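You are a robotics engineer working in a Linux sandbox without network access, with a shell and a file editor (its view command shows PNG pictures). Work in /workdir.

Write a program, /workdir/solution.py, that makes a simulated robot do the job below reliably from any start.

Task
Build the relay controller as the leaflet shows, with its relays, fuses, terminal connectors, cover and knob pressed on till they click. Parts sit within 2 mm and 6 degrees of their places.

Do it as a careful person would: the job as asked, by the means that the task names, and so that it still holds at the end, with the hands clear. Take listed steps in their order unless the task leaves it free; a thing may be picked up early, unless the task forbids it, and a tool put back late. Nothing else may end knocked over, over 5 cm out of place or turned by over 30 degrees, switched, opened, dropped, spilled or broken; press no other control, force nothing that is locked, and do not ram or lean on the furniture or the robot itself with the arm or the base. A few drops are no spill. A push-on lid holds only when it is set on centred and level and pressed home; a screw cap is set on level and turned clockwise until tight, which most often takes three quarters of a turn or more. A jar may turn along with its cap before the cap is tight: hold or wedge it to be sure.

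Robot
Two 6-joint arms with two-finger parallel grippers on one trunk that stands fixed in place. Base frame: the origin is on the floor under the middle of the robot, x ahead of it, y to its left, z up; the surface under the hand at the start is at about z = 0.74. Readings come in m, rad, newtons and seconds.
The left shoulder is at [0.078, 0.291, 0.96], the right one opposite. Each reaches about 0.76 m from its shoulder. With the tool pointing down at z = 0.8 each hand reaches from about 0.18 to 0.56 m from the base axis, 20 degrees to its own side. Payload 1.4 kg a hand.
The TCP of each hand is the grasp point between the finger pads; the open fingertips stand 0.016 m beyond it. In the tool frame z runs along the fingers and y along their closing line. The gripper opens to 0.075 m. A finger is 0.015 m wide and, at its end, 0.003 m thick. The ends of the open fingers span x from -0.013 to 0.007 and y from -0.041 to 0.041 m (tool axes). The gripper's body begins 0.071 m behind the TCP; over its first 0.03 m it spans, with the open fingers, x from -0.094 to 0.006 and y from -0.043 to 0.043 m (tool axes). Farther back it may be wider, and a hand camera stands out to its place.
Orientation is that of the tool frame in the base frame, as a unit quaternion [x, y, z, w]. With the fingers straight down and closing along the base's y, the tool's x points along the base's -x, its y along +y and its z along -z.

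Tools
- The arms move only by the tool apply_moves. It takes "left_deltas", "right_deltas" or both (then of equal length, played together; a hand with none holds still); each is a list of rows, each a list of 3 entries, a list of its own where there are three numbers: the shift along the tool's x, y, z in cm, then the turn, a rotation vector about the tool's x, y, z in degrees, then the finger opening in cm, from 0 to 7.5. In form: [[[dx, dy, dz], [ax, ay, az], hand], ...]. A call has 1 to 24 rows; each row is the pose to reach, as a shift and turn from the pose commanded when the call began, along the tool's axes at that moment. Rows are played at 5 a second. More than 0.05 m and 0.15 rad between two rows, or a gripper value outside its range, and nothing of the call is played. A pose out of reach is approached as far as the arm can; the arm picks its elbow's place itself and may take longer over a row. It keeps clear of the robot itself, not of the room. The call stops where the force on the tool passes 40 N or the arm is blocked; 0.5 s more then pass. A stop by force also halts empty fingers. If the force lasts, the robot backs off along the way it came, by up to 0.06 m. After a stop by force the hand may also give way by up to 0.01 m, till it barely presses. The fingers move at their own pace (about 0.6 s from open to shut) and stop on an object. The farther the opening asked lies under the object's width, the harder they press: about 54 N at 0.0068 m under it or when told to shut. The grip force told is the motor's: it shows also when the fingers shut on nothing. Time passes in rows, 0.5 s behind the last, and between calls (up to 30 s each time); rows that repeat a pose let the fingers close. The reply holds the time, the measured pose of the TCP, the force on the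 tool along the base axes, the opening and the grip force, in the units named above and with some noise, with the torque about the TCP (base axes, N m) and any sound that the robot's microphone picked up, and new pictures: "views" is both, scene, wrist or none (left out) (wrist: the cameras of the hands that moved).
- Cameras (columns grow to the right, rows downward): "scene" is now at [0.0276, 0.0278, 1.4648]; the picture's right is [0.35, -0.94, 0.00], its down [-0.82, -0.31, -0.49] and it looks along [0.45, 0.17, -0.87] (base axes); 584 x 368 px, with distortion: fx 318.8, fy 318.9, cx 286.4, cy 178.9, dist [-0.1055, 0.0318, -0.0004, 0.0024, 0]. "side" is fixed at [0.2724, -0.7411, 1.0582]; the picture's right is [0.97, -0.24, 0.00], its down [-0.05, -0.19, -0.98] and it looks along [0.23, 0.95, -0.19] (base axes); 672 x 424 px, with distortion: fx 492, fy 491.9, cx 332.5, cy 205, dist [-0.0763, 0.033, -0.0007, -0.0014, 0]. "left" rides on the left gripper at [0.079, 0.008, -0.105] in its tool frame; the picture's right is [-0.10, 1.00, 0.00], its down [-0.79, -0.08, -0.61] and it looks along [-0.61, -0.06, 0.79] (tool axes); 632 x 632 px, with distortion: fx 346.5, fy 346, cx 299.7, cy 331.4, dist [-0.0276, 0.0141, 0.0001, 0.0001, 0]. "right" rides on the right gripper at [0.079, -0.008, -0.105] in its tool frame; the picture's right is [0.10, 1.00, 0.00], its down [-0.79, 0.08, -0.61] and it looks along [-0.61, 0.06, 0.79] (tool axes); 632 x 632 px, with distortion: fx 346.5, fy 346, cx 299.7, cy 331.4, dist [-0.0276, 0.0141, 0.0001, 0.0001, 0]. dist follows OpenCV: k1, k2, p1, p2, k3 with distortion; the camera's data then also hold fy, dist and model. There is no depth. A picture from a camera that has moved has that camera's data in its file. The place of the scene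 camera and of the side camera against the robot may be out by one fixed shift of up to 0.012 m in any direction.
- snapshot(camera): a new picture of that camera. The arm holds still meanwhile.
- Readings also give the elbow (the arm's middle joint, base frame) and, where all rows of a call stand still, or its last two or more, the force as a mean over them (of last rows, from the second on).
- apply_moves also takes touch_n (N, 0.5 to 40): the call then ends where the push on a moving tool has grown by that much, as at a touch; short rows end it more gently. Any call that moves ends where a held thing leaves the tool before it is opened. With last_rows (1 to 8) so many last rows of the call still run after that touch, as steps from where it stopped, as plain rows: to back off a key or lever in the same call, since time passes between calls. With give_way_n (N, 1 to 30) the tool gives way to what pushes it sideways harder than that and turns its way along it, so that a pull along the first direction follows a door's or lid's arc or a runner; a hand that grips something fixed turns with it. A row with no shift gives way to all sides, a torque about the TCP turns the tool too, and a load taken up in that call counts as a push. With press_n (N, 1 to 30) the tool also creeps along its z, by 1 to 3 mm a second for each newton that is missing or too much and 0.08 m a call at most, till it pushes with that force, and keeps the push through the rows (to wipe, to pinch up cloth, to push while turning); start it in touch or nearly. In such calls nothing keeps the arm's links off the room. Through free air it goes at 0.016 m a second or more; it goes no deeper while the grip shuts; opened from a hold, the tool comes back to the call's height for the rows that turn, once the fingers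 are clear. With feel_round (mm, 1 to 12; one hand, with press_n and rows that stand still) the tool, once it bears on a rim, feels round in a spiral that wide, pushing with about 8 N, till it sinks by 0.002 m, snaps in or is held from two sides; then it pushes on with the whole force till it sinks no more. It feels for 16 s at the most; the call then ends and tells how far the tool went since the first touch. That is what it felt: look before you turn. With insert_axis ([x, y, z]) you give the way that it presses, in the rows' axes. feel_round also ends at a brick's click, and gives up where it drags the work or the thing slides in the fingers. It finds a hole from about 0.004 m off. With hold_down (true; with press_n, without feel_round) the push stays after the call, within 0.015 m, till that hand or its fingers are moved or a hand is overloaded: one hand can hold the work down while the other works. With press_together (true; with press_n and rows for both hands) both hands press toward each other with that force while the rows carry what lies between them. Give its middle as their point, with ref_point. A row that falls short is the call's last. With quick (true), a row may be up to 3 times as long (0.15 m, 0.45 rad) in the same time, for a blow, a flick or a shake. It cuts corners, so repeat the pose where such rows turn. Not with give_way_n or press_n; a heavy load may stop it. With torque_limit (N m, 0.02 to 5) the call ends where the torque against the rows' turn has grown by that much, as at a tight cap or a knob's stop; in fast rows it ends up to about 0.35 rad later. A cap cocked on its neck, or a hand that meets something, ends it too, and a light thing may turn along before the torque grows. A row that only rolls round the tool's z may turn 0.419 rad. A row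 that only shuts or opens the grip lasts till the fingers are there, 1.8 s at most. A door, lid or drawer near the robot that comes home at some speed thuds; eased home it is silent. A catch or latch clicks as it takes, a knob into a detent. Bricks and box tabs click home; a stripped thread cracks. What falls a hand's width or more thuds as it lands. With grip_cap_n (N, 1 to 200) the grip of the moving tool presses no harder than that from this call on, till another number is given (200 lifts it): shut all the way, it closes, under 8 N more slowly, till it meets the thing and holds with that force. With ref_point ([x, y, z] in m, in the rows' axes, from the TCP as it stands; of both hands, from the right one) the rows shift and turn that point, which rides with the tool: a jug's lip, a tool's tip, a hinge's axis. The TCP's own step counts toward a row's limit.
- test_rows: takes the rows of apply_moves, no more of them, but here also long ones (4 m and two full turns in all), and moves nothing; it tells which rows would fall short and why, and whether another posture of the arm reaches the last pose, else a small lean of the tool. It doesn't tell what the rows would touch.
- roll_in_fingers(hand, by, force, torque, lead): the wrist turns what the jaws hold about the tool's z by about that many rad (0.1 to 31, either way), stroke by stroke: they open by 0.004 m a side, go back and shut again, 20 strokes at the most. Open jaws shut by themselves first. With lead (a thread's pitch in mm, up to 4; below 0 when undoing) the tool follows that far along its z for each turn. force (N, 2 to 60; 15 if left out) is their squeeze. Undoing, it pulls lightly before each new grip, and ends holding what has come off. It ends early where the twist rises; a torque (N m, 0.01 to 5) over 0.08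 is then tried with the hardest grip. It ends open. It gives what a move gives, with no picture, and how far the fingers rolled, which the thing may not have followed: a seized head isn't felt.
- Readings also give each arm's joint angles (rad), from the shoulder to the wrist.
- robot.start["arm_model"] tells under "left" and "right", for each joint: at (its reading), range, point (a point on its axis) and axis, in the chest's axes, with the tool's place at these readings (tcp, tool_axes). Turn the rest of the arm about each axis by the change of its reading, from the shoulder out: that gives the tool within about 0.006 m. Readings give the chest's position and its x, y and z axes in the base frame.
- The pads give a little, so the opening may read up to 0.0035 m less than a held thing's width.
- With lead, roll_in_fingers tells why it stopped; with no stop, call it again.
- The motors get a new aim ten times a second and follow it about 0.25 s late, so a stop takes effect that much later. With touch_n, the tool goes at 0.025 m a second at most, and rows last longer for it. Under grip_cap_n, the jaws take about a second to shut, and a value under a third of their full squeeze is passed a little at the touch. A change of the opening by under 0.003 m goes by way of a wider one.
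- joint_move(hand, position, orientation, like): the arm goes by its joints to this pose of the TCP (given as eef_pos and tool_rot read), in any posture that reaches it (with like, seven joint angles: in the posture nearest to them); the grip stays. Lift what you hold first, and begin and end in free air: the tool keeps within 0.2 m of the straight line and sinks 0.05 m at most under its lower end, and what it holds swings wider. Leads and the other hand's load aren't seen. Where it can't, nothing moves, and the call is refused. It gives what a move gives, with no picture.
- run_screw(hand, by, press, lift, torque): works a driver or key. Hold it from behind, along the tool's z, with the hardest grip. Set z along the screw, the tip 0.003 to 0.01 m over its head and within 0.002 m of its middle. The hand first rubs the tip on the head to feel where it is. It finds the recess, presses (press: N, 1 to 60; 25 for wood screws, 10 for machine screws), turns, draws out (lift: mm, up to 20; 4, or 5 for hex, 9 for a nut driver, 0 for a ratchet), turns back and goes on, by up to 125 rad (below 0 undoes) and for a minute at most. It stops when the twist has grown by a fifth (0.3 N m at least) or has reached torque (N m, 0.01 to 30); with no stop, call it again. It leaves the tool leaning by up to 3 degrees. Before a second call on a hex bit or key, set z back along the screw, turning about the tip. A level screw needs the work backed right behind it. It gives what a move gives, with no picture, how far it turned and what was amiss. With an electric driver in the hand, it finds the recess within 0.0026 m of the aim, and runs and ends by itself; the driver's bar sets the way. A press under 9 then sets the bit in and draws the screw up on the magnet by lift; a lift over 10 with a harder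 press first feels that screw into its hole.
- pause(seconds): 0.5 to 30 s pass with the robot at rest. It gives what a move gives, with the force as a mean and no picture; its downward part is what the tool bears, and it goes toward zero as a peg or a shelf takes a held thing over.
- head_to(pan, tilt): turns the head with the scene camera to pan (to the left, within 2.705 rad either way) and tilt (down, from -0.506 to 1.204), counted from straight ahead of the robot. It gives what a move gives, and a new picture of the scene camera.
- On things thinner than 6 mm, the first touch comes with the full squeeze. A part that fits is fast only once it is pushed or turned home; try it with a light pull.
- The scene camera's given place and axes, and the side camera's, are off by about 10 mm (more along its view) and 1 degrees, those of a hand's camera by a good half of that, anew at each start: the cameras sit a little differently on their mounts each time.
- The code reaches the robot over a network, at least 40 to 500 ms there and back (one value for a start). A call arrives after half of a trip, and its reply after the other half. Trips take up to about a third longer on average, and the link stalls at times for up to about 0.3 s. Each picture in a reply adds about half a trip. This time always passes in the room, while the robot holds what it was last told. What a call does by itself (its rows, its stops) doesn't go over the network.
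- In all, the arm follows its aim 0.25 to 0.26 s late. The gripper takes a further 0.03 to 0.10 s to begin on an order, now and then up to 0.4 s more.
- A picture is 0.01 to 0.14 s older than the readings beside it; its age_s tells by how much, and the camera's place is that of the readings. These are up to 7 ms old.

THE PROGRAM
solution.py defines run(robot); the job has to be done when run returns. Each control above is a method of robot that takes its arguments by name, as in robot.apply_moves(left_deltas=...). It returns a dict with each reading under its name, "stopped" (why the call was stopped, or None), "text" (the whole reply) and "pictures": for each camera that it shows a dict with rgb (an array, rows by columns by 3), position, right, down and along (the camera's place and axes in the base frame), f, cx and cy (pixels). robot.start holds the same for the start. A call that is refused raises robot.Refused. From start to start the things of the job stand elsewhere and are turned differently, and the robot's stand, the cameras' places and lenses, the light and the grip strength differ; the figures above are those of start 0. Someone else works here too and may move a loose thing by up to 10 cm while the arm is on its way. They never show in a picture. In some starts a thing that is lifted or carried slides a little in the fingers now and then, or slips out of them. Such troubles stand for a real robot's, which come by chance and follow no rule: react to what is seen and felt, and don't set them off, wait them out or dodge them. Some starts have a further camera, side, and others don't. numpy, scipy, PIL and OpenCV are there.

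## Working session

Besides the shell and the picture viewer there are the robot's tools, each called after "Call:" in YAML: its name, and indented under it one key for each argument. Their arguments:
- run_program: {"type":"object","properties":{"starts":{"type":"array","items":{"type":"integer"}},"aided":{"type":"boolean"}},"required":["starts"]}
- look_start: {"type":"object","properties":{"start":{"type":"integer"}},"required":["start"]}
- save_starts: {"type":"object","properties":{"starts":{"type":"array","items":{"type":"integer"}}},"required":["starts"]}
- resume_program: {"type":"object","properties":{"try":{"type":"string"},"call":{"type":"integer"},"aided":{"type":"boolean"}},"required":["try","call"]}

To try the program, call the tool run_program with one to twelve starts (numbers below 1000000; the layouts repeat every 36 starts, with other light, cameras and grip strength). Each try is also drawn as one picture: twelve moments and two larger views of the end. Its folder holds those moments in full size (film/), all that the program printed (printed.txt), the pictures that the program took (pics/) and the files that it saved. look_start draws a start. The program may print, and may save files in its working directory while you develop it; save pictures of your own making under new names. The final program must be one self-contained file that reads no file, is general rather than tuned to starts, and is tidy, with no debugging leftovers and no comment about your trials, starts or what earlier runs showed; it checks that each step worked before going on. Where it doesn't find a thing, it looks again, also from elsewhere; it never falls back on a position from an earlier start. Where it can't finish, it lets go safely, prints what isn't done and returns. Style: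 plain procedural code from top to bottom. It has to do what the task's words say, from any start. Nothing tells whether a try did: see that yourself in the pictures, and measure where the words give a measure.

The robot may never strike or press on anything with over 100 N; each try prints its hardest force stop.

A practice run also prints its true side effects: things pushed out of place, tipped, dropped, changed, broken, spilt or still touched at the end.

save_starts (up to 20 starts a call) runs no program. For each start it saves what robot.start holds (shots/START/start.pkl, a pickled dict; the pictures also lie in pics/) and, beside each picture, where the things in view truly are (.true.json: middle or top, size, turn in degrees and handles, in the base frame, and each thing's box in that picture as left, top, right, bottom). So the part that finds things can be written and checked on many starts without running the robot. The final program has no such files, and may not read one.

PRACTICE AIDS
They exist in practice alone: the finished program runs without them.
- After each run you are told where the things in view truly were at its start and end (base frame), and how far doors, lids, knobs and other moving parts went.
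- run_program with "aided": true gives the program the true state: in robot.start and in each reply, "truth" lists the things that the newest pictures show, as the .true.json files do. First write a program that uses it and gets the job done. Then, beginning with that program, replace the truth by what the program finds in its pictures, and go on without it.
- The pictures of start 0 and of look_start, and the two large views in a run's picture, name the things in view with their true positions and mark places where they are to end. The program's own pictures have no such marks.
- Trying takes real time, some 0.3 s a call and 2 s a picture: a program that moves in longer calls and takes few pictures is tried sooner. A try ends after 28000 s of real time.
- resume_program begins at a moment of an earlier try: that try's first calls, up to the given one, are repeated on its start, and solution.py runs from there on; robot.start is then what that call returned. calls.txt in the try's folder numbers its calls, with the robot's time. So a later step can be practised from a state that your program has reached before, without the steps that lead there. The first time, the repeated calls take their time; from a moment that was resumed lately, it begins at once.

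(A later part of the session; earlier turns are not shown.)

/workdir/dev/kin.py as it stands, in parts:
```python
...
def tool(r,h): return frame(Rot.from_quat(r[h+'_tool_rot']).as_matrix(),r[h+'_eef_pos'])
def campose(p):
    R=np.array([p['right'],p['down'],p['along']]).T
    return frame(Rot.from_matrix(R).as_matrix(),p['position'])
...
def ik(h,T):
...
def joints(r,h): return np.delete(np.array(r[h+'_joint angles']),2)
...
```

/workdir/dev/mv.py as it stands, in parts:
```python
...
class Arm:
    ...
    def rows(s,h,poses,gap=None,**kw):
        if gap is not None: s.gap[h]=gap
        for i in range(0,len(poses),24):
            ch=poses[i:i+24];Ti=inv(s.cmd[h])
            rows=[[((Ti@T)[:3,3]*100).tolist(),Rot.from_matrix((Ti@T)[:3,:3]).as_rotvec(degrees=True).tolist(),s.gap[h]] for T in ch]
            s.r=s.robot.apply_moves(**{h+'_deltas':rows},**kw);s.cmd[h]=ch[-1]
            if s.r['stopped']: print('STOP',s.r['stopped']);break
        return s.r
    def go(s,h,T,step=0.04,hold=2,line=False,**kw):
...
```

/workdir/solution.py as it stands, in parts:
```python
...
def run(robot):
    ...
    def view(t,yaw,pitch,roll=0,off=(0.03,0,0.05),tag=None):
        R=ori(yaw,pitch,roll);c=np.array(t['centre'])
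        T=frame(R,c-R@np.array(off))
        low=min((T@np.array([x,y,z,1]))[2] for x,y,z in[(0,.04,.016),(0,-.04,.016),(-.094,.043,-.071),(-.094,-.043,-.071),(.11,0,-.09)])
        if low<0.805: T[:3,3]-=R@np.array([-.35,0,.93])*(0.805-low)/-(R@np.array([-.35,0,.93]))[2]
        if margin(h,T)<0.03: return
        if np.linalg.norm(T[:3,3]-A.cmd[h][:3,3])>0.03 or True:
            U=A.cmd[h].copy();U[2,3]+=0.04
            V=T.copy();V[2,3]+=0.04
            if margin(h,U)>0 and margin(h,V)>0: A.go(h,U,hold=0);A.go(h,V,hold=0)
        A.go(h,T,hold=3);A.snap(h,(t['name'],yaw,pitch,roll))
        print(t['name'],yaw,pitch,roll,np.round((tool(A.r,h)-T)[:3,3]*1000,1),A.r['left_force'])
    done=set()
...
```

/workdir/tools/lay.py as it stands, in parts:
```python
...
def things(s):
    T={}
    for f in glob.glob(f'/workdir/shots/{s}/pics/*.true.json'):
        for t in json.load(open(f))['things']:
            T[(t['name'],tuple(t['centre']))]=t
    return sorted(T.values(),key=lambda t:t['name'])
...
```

Call:
run_program:
  starts: [7,24]
  aided: true

```text
start 7: the program ran to its end; ended at 285 s after 220 calls; force stops 4, the hardest at 45 N; side effects: none; picture: runs/005_start7/film.png
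truly, at the start (base frame, m): grey controller housing middle [0.469, 0.28, 0.751], turned -178.0 degrees; green controller board middle [0.288, 0.461, 0.768], turned -96.0 degrees; blue plug-in relay middle [0.266, 0.051, 0.747], turned 76.0 degrees; blue plug-in relay middle [0.594, 0.196, 0.756], turned 14.0 degrees; blue plug-in relay middle [0.382, 0.165, 0.756], turned 44.0 degrees; blue plug-in relay middle [0.546, -0.132, 0.756], turned -47.0 degrees; yellow blade fuse middle [0.302, 0.252, 0.744], turned -112.0 degrees; red blade fuse middle [0.526, 0.121, 0.744], turned -165.0 degrees; green terminal connector middle [0.595, 0.058, 0.752], turned 11.0 degrees; green terminal connector middle [0.234, -0.05, 0.752], turned -66.0 degrees; green terminal connector middle [0.46, -0.218, 0.752], turned 17.0 degrees; orange terminal connector middle [0.374, 0.095, 0.747], turned -98.0 degrees; grey terminal connector middle [0.289, 0.172, 0.752], turned -143.0 degrees; grey controller cover middle [0.52, 0.606, 0.758], turned -19.0 degrees; black knob middle [0.6, 0.424, 0.748], turned 97.0 degrees; white parts tray middle [0.38, -0.05, 0.746], turned -90.0 degrees
truly, at the end (base frame, m): grey controller housing middle [0.478, 0.271, 0.751], turned -176.0 degrees; green controller board middle [0.288, 0.461, 0.768], turned -96.0 degrees; blue plug-in relay middle [0.266, 0.051, 0.747], turned 76.0 degrees; blue plug-in relay middle [0.594, 0.196, 0.756], turned 14.0 degrees; blue plug-in relay middle [0.382, 0.165, 0.756], turned 44.0 degrees; blue plug-in relay middle [0.546, -0.132, 0.756], turned -47.0 degrees; yellow blade fuse middle [0.296, 0.253, 0.744], turned -109.0 degrees; red blade fuse middle [0.526, 0.121, 0.744], turned -165.0 degrees;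 green terminal connector middle [0.595, 0.058, 0.752], turned 11.0 degrees; green terminal connector middle [0.234, -0.05, 0.752], turned -66.0 degrees; green terminal connector middle [0.46, -0.218, 0.752], turned 17.0 degrees; orange terminal connector middle [0.374, 0.095, 0.747], turned -98.0 degrees; grey terminal connector middle [0.289, 0.172, 0.752], turned -143.0 degrees; grey controller cover middle [0.556, 0.817, 0.758], turned -16.0 degrees; black knob middle [0.6, 0.424, 0.748], turned 97.0 degrees
minal connector -168.56606021766922 -15 0 [370.9 113.3  24.6] [-1.4, -0.7, 0.2]
green terminal connector -168.56606021766922 25 0 [300.5  67.2  12.8] [0.0, -0.8, 0.3]
green terminal connector 41.43393978233078 -15 0 [310.   51.6  28.9] [-1.2, 0.0, 0.6]
green terminal connector 41.43393978233078 25 0 [340.8  55.8  15.7] [-0.2, -0.5, 0.0]
orange terminal connector -33.13916354676122 25 0 [219.4 105.9   1.5] [-0.9, -0.2, -0.4]
orange terminal connector -33.13916354676122 -15 0 [226.  136.   24.6] [-2.1, 0.5, 1.6]
orange terminal connector -138.1391635467612 -15 0 [248.  106.2  -0.7] [1.4, -0.5, -0.6]
orange terminal connector -138.1391635467612 25 0 [218.6 121.4   7.8] [-0.9, 0.0, 1.0]
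orange terminal connector 71.86083645323879 -15 0 [211.  115.3  -0.4] [-1.8, 0.3, 1.0]
orange terminal connector 71.86083645323879 25 0 [231.9 125.8   8. ] [-1.3, 0.4, 1.2]
STOP stopped in row 2 (left hand): the force on the tool passed its limit at 45 N (the readings are from after the stop); the commanded pose is now the measured one
grey terminal connector -29.20309338402985 25 0 [201.6  52.1 -48.2] [0.4, 0.6, -1.1]
grey terminal connector -29.20309338402985 -15 0 [197.6  84.5 -20.7] [-1.5, 0.1, 0.6]
grey terminal connector -134.20309338402984 -15 0 [213.2  54.5 -34.9] [-1.1, 0.3, -0.5]
grey terminal connector -134.20309338402984 25 0 [194.2  65.2 -43. ] [-1.0, 0.6, 1.1]
STOP stopped in row 3 (left hand): the force on the tool passed its limit at 40 N (the readings are from after the stop); the commanded pose is now the measured one
grey terminal connector 75.79690661597016 -15 0 [184.8  72.4 -23.5] [-0.8, -0.5, 0.0]
grey terminal connector 75.79690661597016 25 0 [183.8  92.7  16.9] [-3.1, -0.6, 1.0]
STOP stopped in row 19 (left hand): the arm was blocked (hand on something outside); the commanded pose is now the measured one
grey controller cover 33.63254166226413 25 0 [ 39.  137.6 -46.5] [-0.2, 0.0, 2.6]
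grey controller cover -76.36745833773587 -25 0 [ 45.3 139.1 -12.7] [-0.1, -0.6, -0.2]
grey controller cover 143.63254166226415 -25 0 [ 44.5  45.7 -40.9] [-1.6, -0.8, -0.3]
STOP stopped in row 9 (left hand): the force on the tool passed its limit at 40 N (the readings are from after the stop); the commanded pose is now the measured one
STOP stopped in row 3 (left hand): the force on the tool passed its limit at 40 N (the readings are from after the stop); the commanded pose is now the measured one
black knob 12.932608396739514 25 0 [-102.3  286.3  -54.1] [-0.9, -0.5, -1.1]

start 24: the program ran to its end; ended at 249 s after 154 calls; force stops 0; side effects: none; picture: runs/005_start24/film.png
truly, at the start (base frame, m): grey controller housing middle [0.318, 0.168, 0.751], turned 3.0 degrees; green controller board middle [0.322, 0.513, 0.768], turned -93.0 degrees; blue plug-in relay middle [0.36, 0.064, 0.756], turned -28.0 degrees; blue plug-in relay middle [0.418, 0.075, 0.756], turned -72.0 degrees; blue plug-in relay middle [0.251, -0.013, 0.756], turned 126.0 degrees; blue plug-in relay middle [0.609, -0.032, 0.756], turned 130.0 degrees; yellow blade fuse middle [0.541, -0.26, 0.744], turned 22.0 degrees; red blade fuse middle [0.48, 0.041, 0.744], turned -96.0 degrees; green terminal connector middle [0.5, 0.103, 0.752], turned -106.0 degrees; green terminal connector middle [0.22, -0.269, 0.752], turned -159.0 degrees; green terminal connector middle [0.409, -0.294, 0.752], turned 49.0 degrees; orange terminal connector middle [0.532, -0.098, 0.752], turned 151.0 degrees; grey terminal connector middle [0.335, -0.323, 0.752], turned -79.0 degrees; grey controller cover middle [0.546, 0.308, 0.758], turned 99.0 degrees; black knob middle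 [0.371, 0.004, 0.748], turned -88.0 degrees; white parts tray middle [0.38, -0.15, 0.746], turned -90.0 degrees
truly, at the end (base frame, m): grey controller housing middle [0.318, 0.168, 0.751], turned 3.0 degrees; green controller board middle [0.322, 0.513, 0.768], turned -93.0 degrees; blue plug-in relay middle [0.36, 0.064, 0.756], turned -28.0 degrees; blue plug-in relay middle [0.418, 0.075, 0.756], turned -72.0 degrees; blue plug-in relay middle [0.251, -0.013, 0.756], turned 126.0 degrees; blue plug-in relay middle [0.609, -0.032, 0.756], turned 130.0 degrees; yellow blade fuse middle [0.541, -0.26, 0.744], turned 22.0 degrees; red blade fuse middle [0.48, 0.041, 0.744], turned -96.0 degrees; green terminal connector middle [0.5, 0.103, 0.752], turned -106.0 degrees; green terminal connector middle [0.22, -0.269, 0.752], turned -159.0 degrees; green terminal connector middle [0.409, -0.294, 0.752], turned 49.0 degrees; orange terminal connector middle [0.532, -0.098, 0.752], turned 151.0 degrees; grey terminal connector middle [0.335, -0.323, 0.752], turned -79.0 degrees; grey controller cover middle [0.546, 0.308, 0.758], turned 99.0 degrees; black knob middle [0.371, 0.004, 0.748], turned -88.0 degrees; white parts tray middle [0.38, -0.15, 0.746], turned -90.0 degrees
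0 [-1.1  5.3 33. ] [-5.4, 2.7, 0.1]
green controller board 39.110320825013154 0 0 [-42.    1.8  29.1] [1.7, 0.9, -0.1]
green controller board 39.110320825013154 25 0 [-39.9   0.6  30.7] [-1.0, -0.1, -0.5]
green controller board -15.889679174986846 -10 0 [-37.8   2.6  31.7] [0.2, -0.5, -0.4]
green controller board -70.88967917498684 0 0 [-36.1   2.6  31.9] [0.8, 0.1, 0.0]
green controller board -70.88967917498684 -25 0 [-31.4   2.3  32.5] [0.1, -0.1, 1.0]
green controller board 94.11032082501316 -10 0 [-43.5  -0.7  30.3] [0.7, 0.5, 0.9]
green controller board 149.11032082501316 0 0 [-39.   -5.   31.7] [-0.7, -0.9, -0.1]
green controller board 149.11032082501316 -25 0 [-41.7  -4.3  30.1] [-0.3, 0.7, 0.1]
blue plug-in relay -38.1909498203866 25 0 [ 4.8  3.8 33.2] [-0.4, -0.6, 0.5]
blue plug-in relay -143.1909498203866 -15 0 [ 6.5  1.9 33.1] [-0.1, 0.0, 0.9]
blue plug-in relay -143.1909498203866 25 0 [ 4.3  5.  33.3] [-0.2, -0.1, 0.9]
blue plug-in relay 66.8090501796134 -15 0 [ 2.3  5.8 35.9] [0.2, -1.0, 0.4]
blue plug-in relay 66.8090501796134 25 0 [ 6.2  2.5 33.7] [-0.3, 0.1, 1.2]
red blade fuse -31.660751096636602 25 0 [ 6.1 14.5 36. ] [0.1, 0.1, 0.8]
red blade fuse -136.6607510966366 -15 0 [ 9.  14.6 36.2] [0.4, -0.6, 0.6]
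red blade fuse 73.3392489033634 -15 0 [ 4.4 17.9 38.2] [0.5, -0.6, 0.5]
green terminal connector -24.11936413725841 25 0 [-0.9 16.9 36.6] [0.0, 0.1, 0.3]
green terminal connector -129.1193641372584 -15 0 [ 2.9 17.5 36.7] [-0.5, -0.4, 0.1]
green terminal connector -129.1193641372584 25 0 [ 1.1 19.2 37. ] [-1.9, -0.3, -0.7]
green terminal connector 80.88063586274158 -15 0 [-3.5 17.1 30.8] [1.3, -0.5, 0.2]
green terminal connector 80.88063586274158 25 0 [ 3.7 17.7 36.2] [-1.9, 0.6, 0.3]
grey controller cover 0.9430552324710096 25 0 [-19.7  20.7  31.8] [0.8, 0.7, -0.5]
grey controller cover -109.05694476752899 0 0 [-15.3  23.5  37.6] [0.5, 0.6, -0.1]
grey controller cover -109.05694476752899 -25 0 [-14.1  20.7  36.9] [0.5, 0.2, 0.6]
grey controller cover 110.94305523247101 0 0 [-21.4  21.4  37.8] [-0.4, -0.5, -0.3]
grey controller cover 110.94305523247101 -25 0 [-24.9  19.7  36.5] [-0.2, -1.2, 0.9]
black knob -43.58441216922054 25 0 [10.9  4.8 34.3] [-0.4, -0.2, -0.6]
black knob -148.58441216922054 -15 0 [13.1  3.2 33.2] [0.2, -1.8, 0.7]
black knob -148.58441216922054 25 0 [ 9.2  8.1 36. ] [0.2, -0.3, 1.5]
black knob 61.41558783077946 -15 0 [ 5.9  6.4 34.6] [0.2, -0.3, 1.1]
black knob 61.41558783077946 25 0 [11.4  6.  36. ] [-0.1, 0.3, 0.1]
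```

```bash
cd /workdir; head -12 runs/005_start24/printed.txt | cut -c1-150; echo; head -24 runs/005_start7/printed.txt | cut -c1-150; head -12 runs/005_start7/calls.txt
```

```text
grey controller housing -27.095552493751796 0 0 [0.1 0.3 3.1] [0.2, -0.1, 1.2]
grey controller housing -27.095552493751796 25 0 [ 1.8 -0.5  2.7] [0.3, -0.4, 1.2]
grey controller housing -82.0955524937518 -10 0 [-0.8  0.2  2.1] [0.9, 0.8, 0.9]
grey controller housing -137.0955524937518 0 0 [0.3 0.2 2.4] [0.8, 0.8, 0.4]
grey controller housing -137.0955524937518 -25 0 [ 0.9  0.6 33.5] [-0.8, -0.3, 1.5]
grey controller housing 27.904447506248204 -10 0 [-0.9  1.5 34. ] [0.6, 0.1, 0.5]
grey controller housing 82.9044475062482 0 0 [-0.1 -1.3 33.6] [0.6, 0.2, 0.6]
grey controller housing 82.9044475062482 -25 0 [ 0.2 -0.2 34.3] [0.3, -0.4, 0.6]
grey controller housing -27.095552493751796 -25 0 [-1.1  5.3 33. ] [-5.4, 2.7, 0.1]
green controller board 39.110320825013154 0 0 [-42.    1.8  29.1] [1.7, 0.9, -0.1]
green controller board 39.110320825013154 25 0 [-39.9   0.6  30.7] [-1.0, -0.1, -0.5]
green controller board -15.889679174986846 -10 0 [-37.8   2.6  31.7] [0.2, -0.5, -0.4]

grey controller housing -2.799519639702534 0 0 [0.5 0.9 3.4] [-0.2, 0.1, 0.0]
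grey controller housing -2.799519639702534 25 0 [-0.   0.8  1.3] [0.1, 0.0, 0.5]
grey controller housing -57.79951963970253 -10 0 [-0.5  0.1  3.1] [0.0, 0.0, 0.0]
grey controller housing -112.79951963970254 0 0 [1.  0.5 2.5] [0.8, 0.0, 0.1]
grey controller housing -112.79951963970254 -25 0 [0.6 0.5 1.9] [-0.3, -0.3, -0.5]
grey controller housing 52.20048036029747 -10 0 [-0.1  1.2  3.4] [-0.3, 0.9, 0.2]
grey controller housing 107.20048036029746 0 0 [0.6 0.3 3.3] [0.0, -0.1, -0.6]
grey controller housing 107.20048036029746 -25 0 [-0.8  1.4  2.5] [-0.2, -0.7, 0.2]
grey controller housing 107.20048036029746 25 0 [0.1 0.3 3.3] [0.4, -1.1, -0.1]
grey controller housing -112.79951963970254 25 0 [-0.3 -0.1  2.7] [0.2, -0.3, -0.4]
green controller board 35.22745794390672 0 0 [ 1.1 -0.4  3.2] [0.1, -0.1, -0.6]
green controller board 35.22745794390672 25 0 [0.2 1.7 2.2] [-0.5, -0.2, 0.5]
green controller board -19.77254205609328 -10 0 [ 0.2 -0.1  2.6] [-0.6, 1.0, 0.8]
green controller board -74.77254205609327 0 0 [0.1 2.  1.8] [-0.3, 0.0, 1.6]
green controller board -74.77254205609327 -25 0 [-0.4  0.7  1.4] [0.8, 0.2, 1.2]
green controller board 90.22745794390673 -10 0 [-1.   0.7  2.8] [-0.3, -0.3, 0.6]
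green controller board 145.22745794390673 0 0 [ 0.3 -0.1  1.6] [0.8, -0.2, 1.2]
green controller board 145.22745794390673 -25 0 [-1.1  1.   0.7] [-0.3, -1.1, 0.6]
green controller board 35.22745794390672 -25 0 [0.2 0.5 1.4] [-1.5, -1.3, -0.4]
blue plug-in relay -50.39873153457215 25 0 [-0.3  0.4 -2.4] [1.3, -0.5, -1.4]
blue plug-in relay -50.39873153457215 -15 0 [-0.1  0.3  2.1] [-0.3, 0.1, 0.3]
blue plug-in relay -155.39873153457216 -15 0 [-0.4  0.3 23.3] [0.4, -0.9, 1.9]
blue plug-in relay -155.39873153457216 25 0 [ 0.1  0.  24.3] [-1.3, -0.4, 0.4]
blue plug-in relay 54.60126846542785 -15 0 [ 0.4 -1.1 23.9] [-0.7, 0.4, 0.3]
1 1.8 s apply_moves
2 2.8 s apply_moves
3 5.0 s apply_moves
4 6.5 s apply_moves
5 6.6 s snapshot
6 7.7 s apply_moves
7 9.0 s apply_moves
8 10.4 s apply_moves
9 10.5 s snapshot
10 11.3 s apply_moves
11 13.7 s apply_moves
12 15.3 s apply_moves
```

```bash
cd /workdir; python3 - <<'E'
s=open('dev/mv.py').read()
s=s.replace("""            if s.r['stopped']: print('STOP',s.r['stopped']);break
""","""            extra=[l for l in s.r['text'].split('\\n') if not l.startswith(('clock','left_','right_','chest','head'))]
            M=tool(s.r,h);err=np.linalg.norm(M[:3,3]-s.cmd[h][:3,3])
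            if extra or err>0.01: print('NOTE',round(err,4),extra,[k for k in s.r if not k.startswith(('clock','left_','right_','chest','head'))],np.round(ik(h,s.cmd[h]),2),joints(s.r,h))
            if s.r['stopped'] or err>0.012: s.cmd[h]=M;break
""")
open('dev/mv.py','w').write(s)
s=open('solution.py').read()
s=s.replace("        print(t['name'],yaw","        if 0: print(t['name'],yaw")
open('solution.py','w').write(s)
E
```

```text
(no output)
```

Call:
run_program:
  starts: [7]
  aided: true

```text
start 7: the program ran to its end; ended at 320 s after 219 calls; force stops 0; side effects: none; picture: runs/006_start7/film.png
truly, at the start (base frame, m): grey controller housing middle [0.469, 0.28, 0.751], turned -178.0 degrees; green controller board middle [0.288, 0.461, 0.768], turned -96.0 degrees; blue plug-in relay middle [0.266, 0.051, 0.747], turned 76.0 degrees; blue plug-in relay middle [0.594, 0.196, 0.756], turned 14.0 degrees; blue plug-in relay middle [0.382, 0.165, 0.756], turned 44.0 degrees; blue plug-in relay middle [0.546, -0.132, 0.756], turned -47.0 degrees; yellow blade fuse middle [0.302, 0.252, 0.744], turned -112.0 degrees; red blade fuse middle [0.526, 0.121, 0.744], turned -165.0 degrees; green terminal connector middle [0.595, 0.058, 0.752], turned 11.0 degrees; green terminal connector middle [0.234, -0.05, 0.752], turned -66.0 degrees; green terminal connector middle [0.46, -0.218, 0.752], turned 17.0 degrees; orange terminal connector middle [0.374, 0.095, 0.747], turned -98.0 degrees; grey terminal connector middle [0.289, 0.172, 0.752], turned -143.0 degrees; grey controller cover middle [0.52, 0.606, 0.758], turned -19.0 degrees; black knob middle [0.6, 0.424, 0.748], turned 97.0 degrees; white parts tray middle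 [0.38, -0.05, 0.746], turned -90.0 degrees
truly, at the end (base frame, m): grey controller housing middle [0.469, 0.28, 0.751], turned -178.0 degrees; green controller board middle [0.288, 0.461, 0.768], turned -96.0 degrees; blue plug-in relay middle [0.266, 0.051, 0.747], turned 76.0 degrees; blue plug-in relay middle [0.594, 0.196, 0.756], turned 14.0 degrees; blue plug-in relay middle [0.382, 0.165, 0.756], turned 44.0 degrees; blue plug-in relay middle [0.546, -0.132, 0.756], turned -47.0 degrees; yellow blade fuse middle [0.302, 0.252, 0.744], turned -112.0 degrees; red blade fuse middle [0.526, 0.121, 0.744], turned -165.0 degrees; green terminal connector middle [0.595, 0.058, 0.752], turned 11.0 degrees; green terminal connector middle [0.234, -0.05, 0.752], turned -66.0 degrees; green terminal connector middle [0.46, -0.218, 0.752], turned 17.0 degrees; orange terminal connector middle [0.374, 0.095, 0.747], turned -98.0 degrees; grey terminal connector middle [0.289, 0.172, 0.752], turned -143.0 degrees; grey controller cover middle [0.503, 0.538, 0.758], turned -14.0 degrees; black knob middle [0.6, 0.424, 0.748], turned 97.0 degrees; leaflet middle [0.737, 0.137, 0.873], turned -94.0 degrees
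0.787  1.581  0.002]
NOTE 0.0054 ["left joints allow a turn about the tool's z of: [2.094, -2.094]"] ['stopped', 'text', "left joints allow a turn about the tool's z of", 'truth', 'pictures'] [-0.59  0.99  0.79  0.93  1.57 -0.  ] [-0.581  1.009  0.775  0.929  1.581  0.002]
NOTE 0.0048 ["left joints allow a turn about the tool's z of: [0.349, 0.0]"] ['stopped', 'text', "left joints allow a turn about the tool's z of", 'truth', 'pictures'] [-0.27  1.2   0.57  1.36  2.01 -1.61] [-0.269  1.22   0.522  1.375  2.007 -1.604]
NOTE 0.006 ["left joints allow a turn about the tool's z of: [0.349, -0.175]"] ['stopped', 'text', "left joints allow a turn about the tool's z of", 'truth', 'pictures'] [-0.27  1.21  0.7   1.21  2.01 -1.61] [-0.269  1.213  0.682  1.222  2.005 -1.604]
NOTE 0.0049 ["left joints allow a turn about the tool's z of: [0.349, 0.0]"] ['stopped', 'text', "left joints allow a turn about the tool's z of", 'truth', 'pictures'] [-0.27  1.2   0.57  1.36  2.01 -1.61] [-0.267  1.25   0.487  1.393  2.005 -1.604]
NOTE 0.0362 ['left hand out of reach, approached as far as the arm can: row 14 (row 14: joint 4 at its end (1 is at the shoulder); short by 0.002 m and 0.14 rad)', "left joints allow a turn about the tool's z of: [1.92, -2.269]"] ['stopped', 'text', 'left hand out of reach, approached as far as the arm can', "left joints allow a turn about the tool's z of", 'truth', 'pictures'] [-0.79  1.22  0.46  1.45  1.29  1.05] [-0.546  1.243  0.347  1.524  1.625 -0.169]
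NOTE 0.002 ["left joints allow a turn about the tool's z of: [0.349, -0.349]"] ['stopped', 'text', "left joints allow a turn about the tool's z of", 'truth', 'pictures'] [-0.9   1.21  0.7   1.21  1.13  1.61] [-0.904  1.215  0.705  1.215  1.136  1.6  ]
NOTE 0.0084 ["left joints allow a turn about the tool's z of: [0.175, -0.349]"] ['stopped', 'text', "left joints allow a turn about the tool's z of", 'truth', 'pictures'] [-0.9   1.2   0.57  1.36  1.13  1.61] [-0.906  1.206  0.59   1.351  1.134  1.604]
NOTE 0.0027 ["left joints allow a turn about the tool's z of: [2.094, -2.094]"] ['stopped', 'text', "left joints allow a turn about the tool's z of", 'truth', 'pictures'] [-0.23  0.89  1.04  0.77  1.57 -0.  ] [-0.227  0.897  1.035  0.784  1.564  0.007]
NOTE 0.0074 ["left joints allow a turn about the tool's z of: [2.094, -2.094]"] ['stopped', 'text', "left joints allow a turn about the tool's z of", 'truth', 'pictures'] [-0.23  0.93  1.14  0.64  1.57 -0.  ] [-0.229  0.909  1.138  0.646  1.562  0.005]
```

```bash
cd /workdir; grep -v '^NOTE [0-9.]* \["left joints' runs/006_start7/printed.txt | sed -e 's/"left joints allow[^"]*"//g' -e "s/\['stopped[^]]*\]//" | cut -c1-330; echo;  awk '$2>0.01' runs/006_start7/printed.txt | wc -l
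```

```text
NOTE 0.0016 ["right joints allow a turn about the tool's z of: [2.269, -1.92]"]  [-0.65  0.06  1.88  1.2   1.57 -0.12] [-0.644  0.059  1.888  1.197  1.578 -0.126]
NOTE 0.0231 ["left hand out of reach, approached as far as the arm can: row 2 (row 2: the arm would meet the robot's body; short by 0.022 m and 0.0 rad)", ]  [ 1.25  0.39  2.1   0.67  1.83 -1.46] [ 1.248  0.337  2.072  0.757  1.826 -1.456]
NOTE 0.0218 ["left hand out of reach, approached as far as the arm can: row 11 (row 11: the arm would meet the robot's body; short by 0.003 m and 0.122 rad)", ]  [ 1.42  0.51  1.73  0.91  1.83 -1.52] [ 1.318  0.429  1.812  0.749  1.756 -1.025]
NOTE 0.0481 ["left hand out of reach, approached as far as the arm can: row 1 (row 1: the arm would meet the robot's body; short by 0.009 m and 0.122 rad)", ]  [ 1.42  0.59  1.79  0.77  1.83 -1.52] [ 1.318  0.429  1.812  0.749  1.756 -1.025]
NOTE 0.0153 ["left hand out of reach, approached as far as the arm can: row 1 (row 1: the arm would meet the robot's body; short by 0.012 m and 0.0 rad)", ]  [ 0.97  0.23  2.34  0.62  1.83 -1.37] [ 0.969  0.187  2.32   0.705  1.831 -1.372]
NOTE 0.0362 ['left hand out of reach, approached as far as the arm can: row 14 (row 14: joint 4 at its end (1 is at the shoulder); short by 0.002 m and 0.14 rad)', ]  [-0.79  1.22  0.46  1.45  1.29  1.05] [-0.546  1.243  0.347  1.524  1.625 -0.169]

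5
```

```bash
cd /workdir; cat > tools/mont.py <<'E'
import sys,pickle,cv2,numpy as np
sys.path.insert(0,'/workdir/dev')
from kin import *
def proj(p,X,C=None):
    C=campose(p) if C is None else C
    Y=(np.atleast_2d(X)-C[:3,3])@C[:3,:3]
    K=np.array([[p['f'],0,p['cx']],[0,p['fy'],p['cy']],[0,0,1]])
    return cv2.projectPoints(Y,np.zeros(3),np.zeros(3),K,np.array(p['dist'],float))[0][:,0]
def sheet(ims,n):
    while len(ims)%n: ims=ims+[np.zeros_like(ims[0])]
    return np.vstack([np.hstack(ims[i:i+n]) for i in range(0,len(ims),n)])
def crop(rgb,u,v,w,h,s,flip=True):
    im=cv2.getRectSubPix(rgb[:,:,::-1].copy(),(w,h),(float(round(u))+.5,float(round(v))+.5))
    im=cv2.resize(im,None,fx=s,fy=s,interpolation=cv2.INTER_CUBIC)
    return im[::-1,::-1].copy() if flip else im
E
python3 - <<'E'
import sys; sys.path.insert(0,'/workdir/tools')
from mont import *
from lay import things
L=pickle.load(open('runs/006_start7/log.pkl','rb'));T=things(7)
ims=[]
for i,e in enumerate(L):
    n=e['tag'][0]
    if 'controller' in n: continue
    cands=[t for t in T if t['name']==n]
    P=tool(e['r'],'left')[:3,3]
    t=min(cands,key=lambda t:np.linalg.norm(t['centre']-P))
    u,v=proj(e['pic'],np.array(t['centre']))[0]
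    im=crop(e['pic']['rgb'],u,v,110,110,2)
    cv2.putText(im,f"{i} {e['tag'][1]-t['yaw']:.0f} {e['tag'][2]}",(2,14),0,.5,(255,255,255));ims.append(im)
cv2.imwrite('v.png',sheet(ims,8))
print([(i,e['tag'][0][-7:]) for i,e in enumerate(L) if 'controller' in e['tag'][0]])
E
```

```text
[(0, 'housing'), (1, 'housing'), (2, 'housing'), (3, 'housing'), (4, 'housing'), (5, 'housing'), (6, 'housing'), (7, 'housing'), (8, 'housing'), (9, 'housing'), (10, 'r board'), (11, 'r board'), (12, 'r board'), (13, 'r board'), (14, 'r board'), (15, 'r board'), (16, 'r board'), (17, 'r board'), (18, 'r board'), (52, 'r cover'), (53, 'r cover'), (54, 'r cover')]
```

View /workdir/v.png

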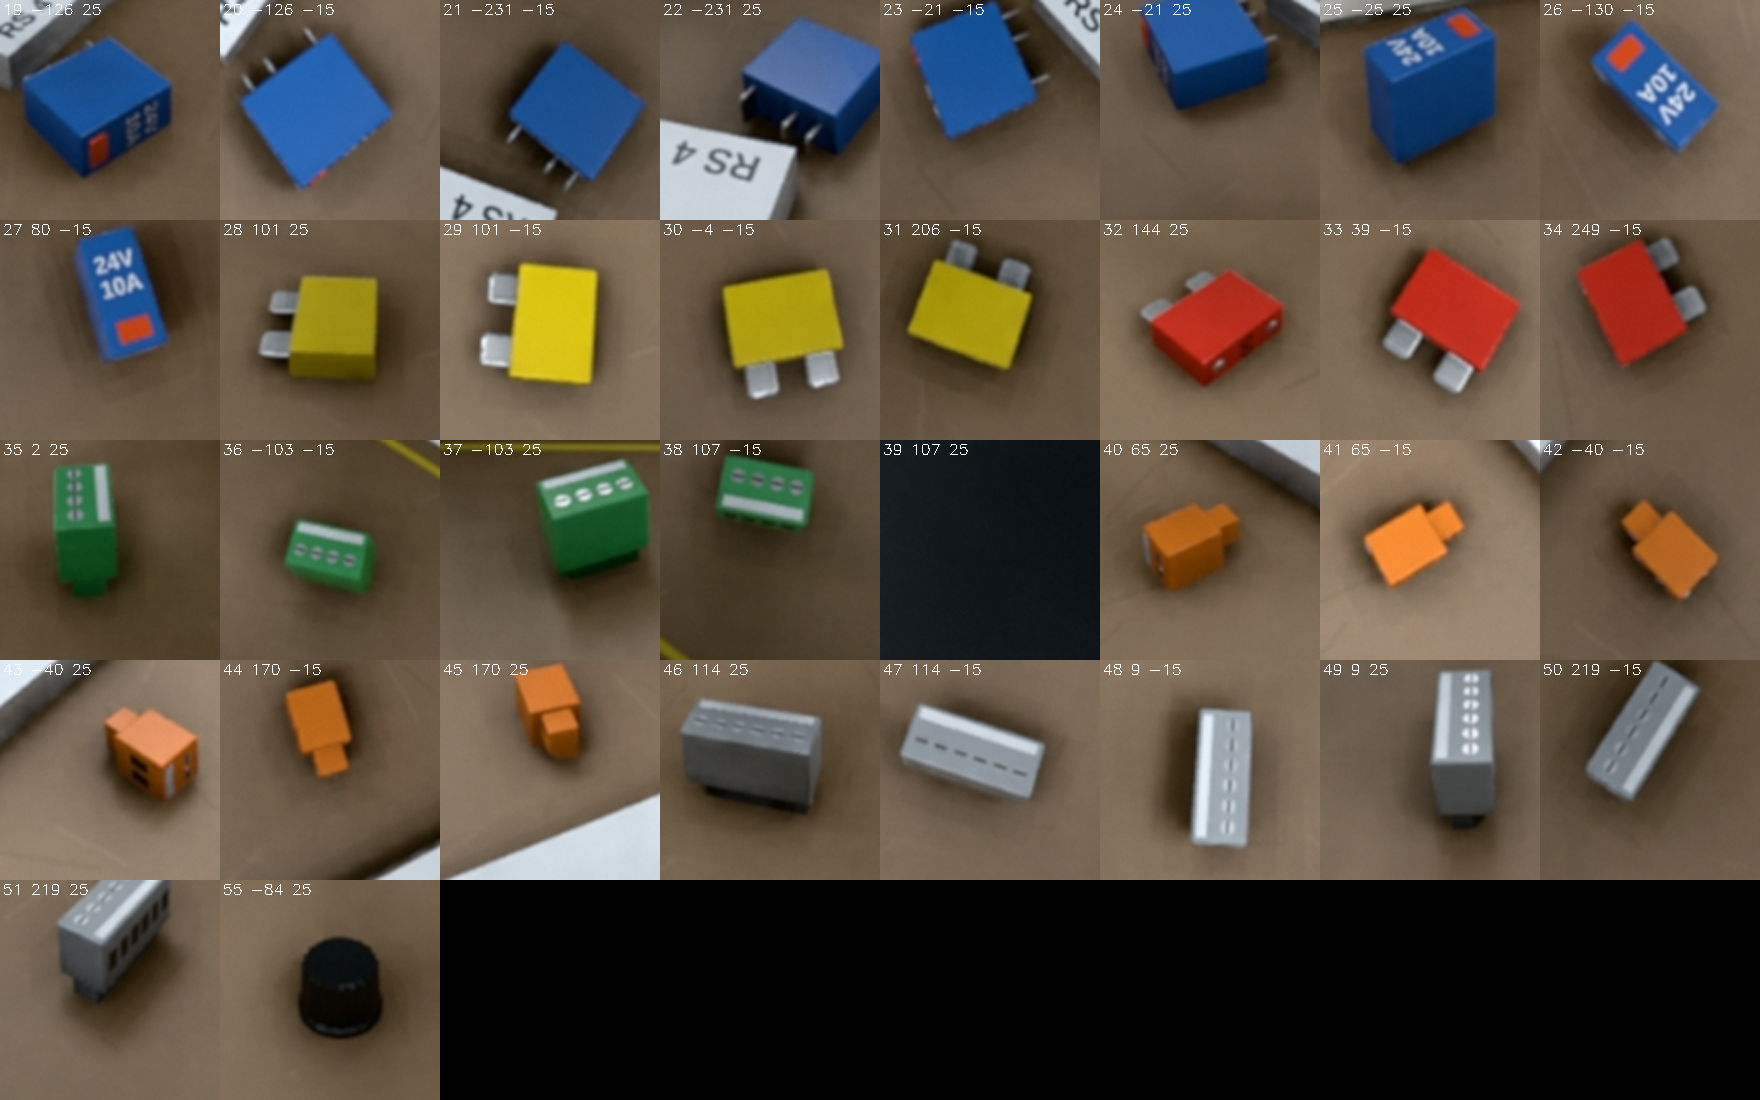

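```bash
cd /workdir; python3 - <<'E'
import sys; sys.path.insert(0,'/workdir/tools')
from mont import *
L=pickle.load(open('runs/006_start7/log.pkl','rb'));L2=pickle.load(open('runs/005_start24/log.pkl','rb'))
print([(i,e['tag'][0][-5:]) for i,e in enumerate(L2)])
ims=[]
for e,i in [(L[i],i) for i in (1,3,4,7,8,9)]:
    im=crop(e['pic']['rgb'],300,200,420,340,1.5)
    cv2.putText(im,f"{i}",(2,14),0,.5,(255,255,255));ims.append(im)
cv2.imwrite('v.png',sheet(ims,3))
ims=[]
for e,i in [(L2[i],i) for i in range(len(L2)) if 'cover' in L2[i]['tag'][0]][:4]+[(L[i],i) for i in (52,54)]:
    im=crop(e['pic']['rgb'],300,200,420,340,1.2)
    cv2.putText(im,f"{i}",(2,14),0,.5,(255,255,255));ims.append(im)
cv2.imwrite('v2.png',sheet(ims,3))
E
```

```text
[(0, 'using'), (1, 'using'), (2, 'using'), (3, 'using'), (4, 'using'), (5, 'using'), (6, 'using'), (7, 'using'), (8, 'using'), (9, 'board'), (10, 'board'), (11, 'board'), (12, 'board'), (13, 'board'), (14, 'board'), (15, 'board'), (16, 'board'), (17, 'relay'), (18, 'relay'), (19, 'relay'), (20, 'relay'), (21, 'relay'), (22, ' fuse'), (23, ' fuse'), (24, ' fuse'), (25, 'ector'), (26, 'ector'), (27, 'ector'), (28, 'ector'), (29, 'ector'), (30, 'cover'), (31, 'cover'), (32, 'cover'), (33, 'cover'), (34, 'cover'), (35, ' knob'), (36, ' knob'), (37, ' knob'), (38, ' knob'), (39, ' knob')]
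```

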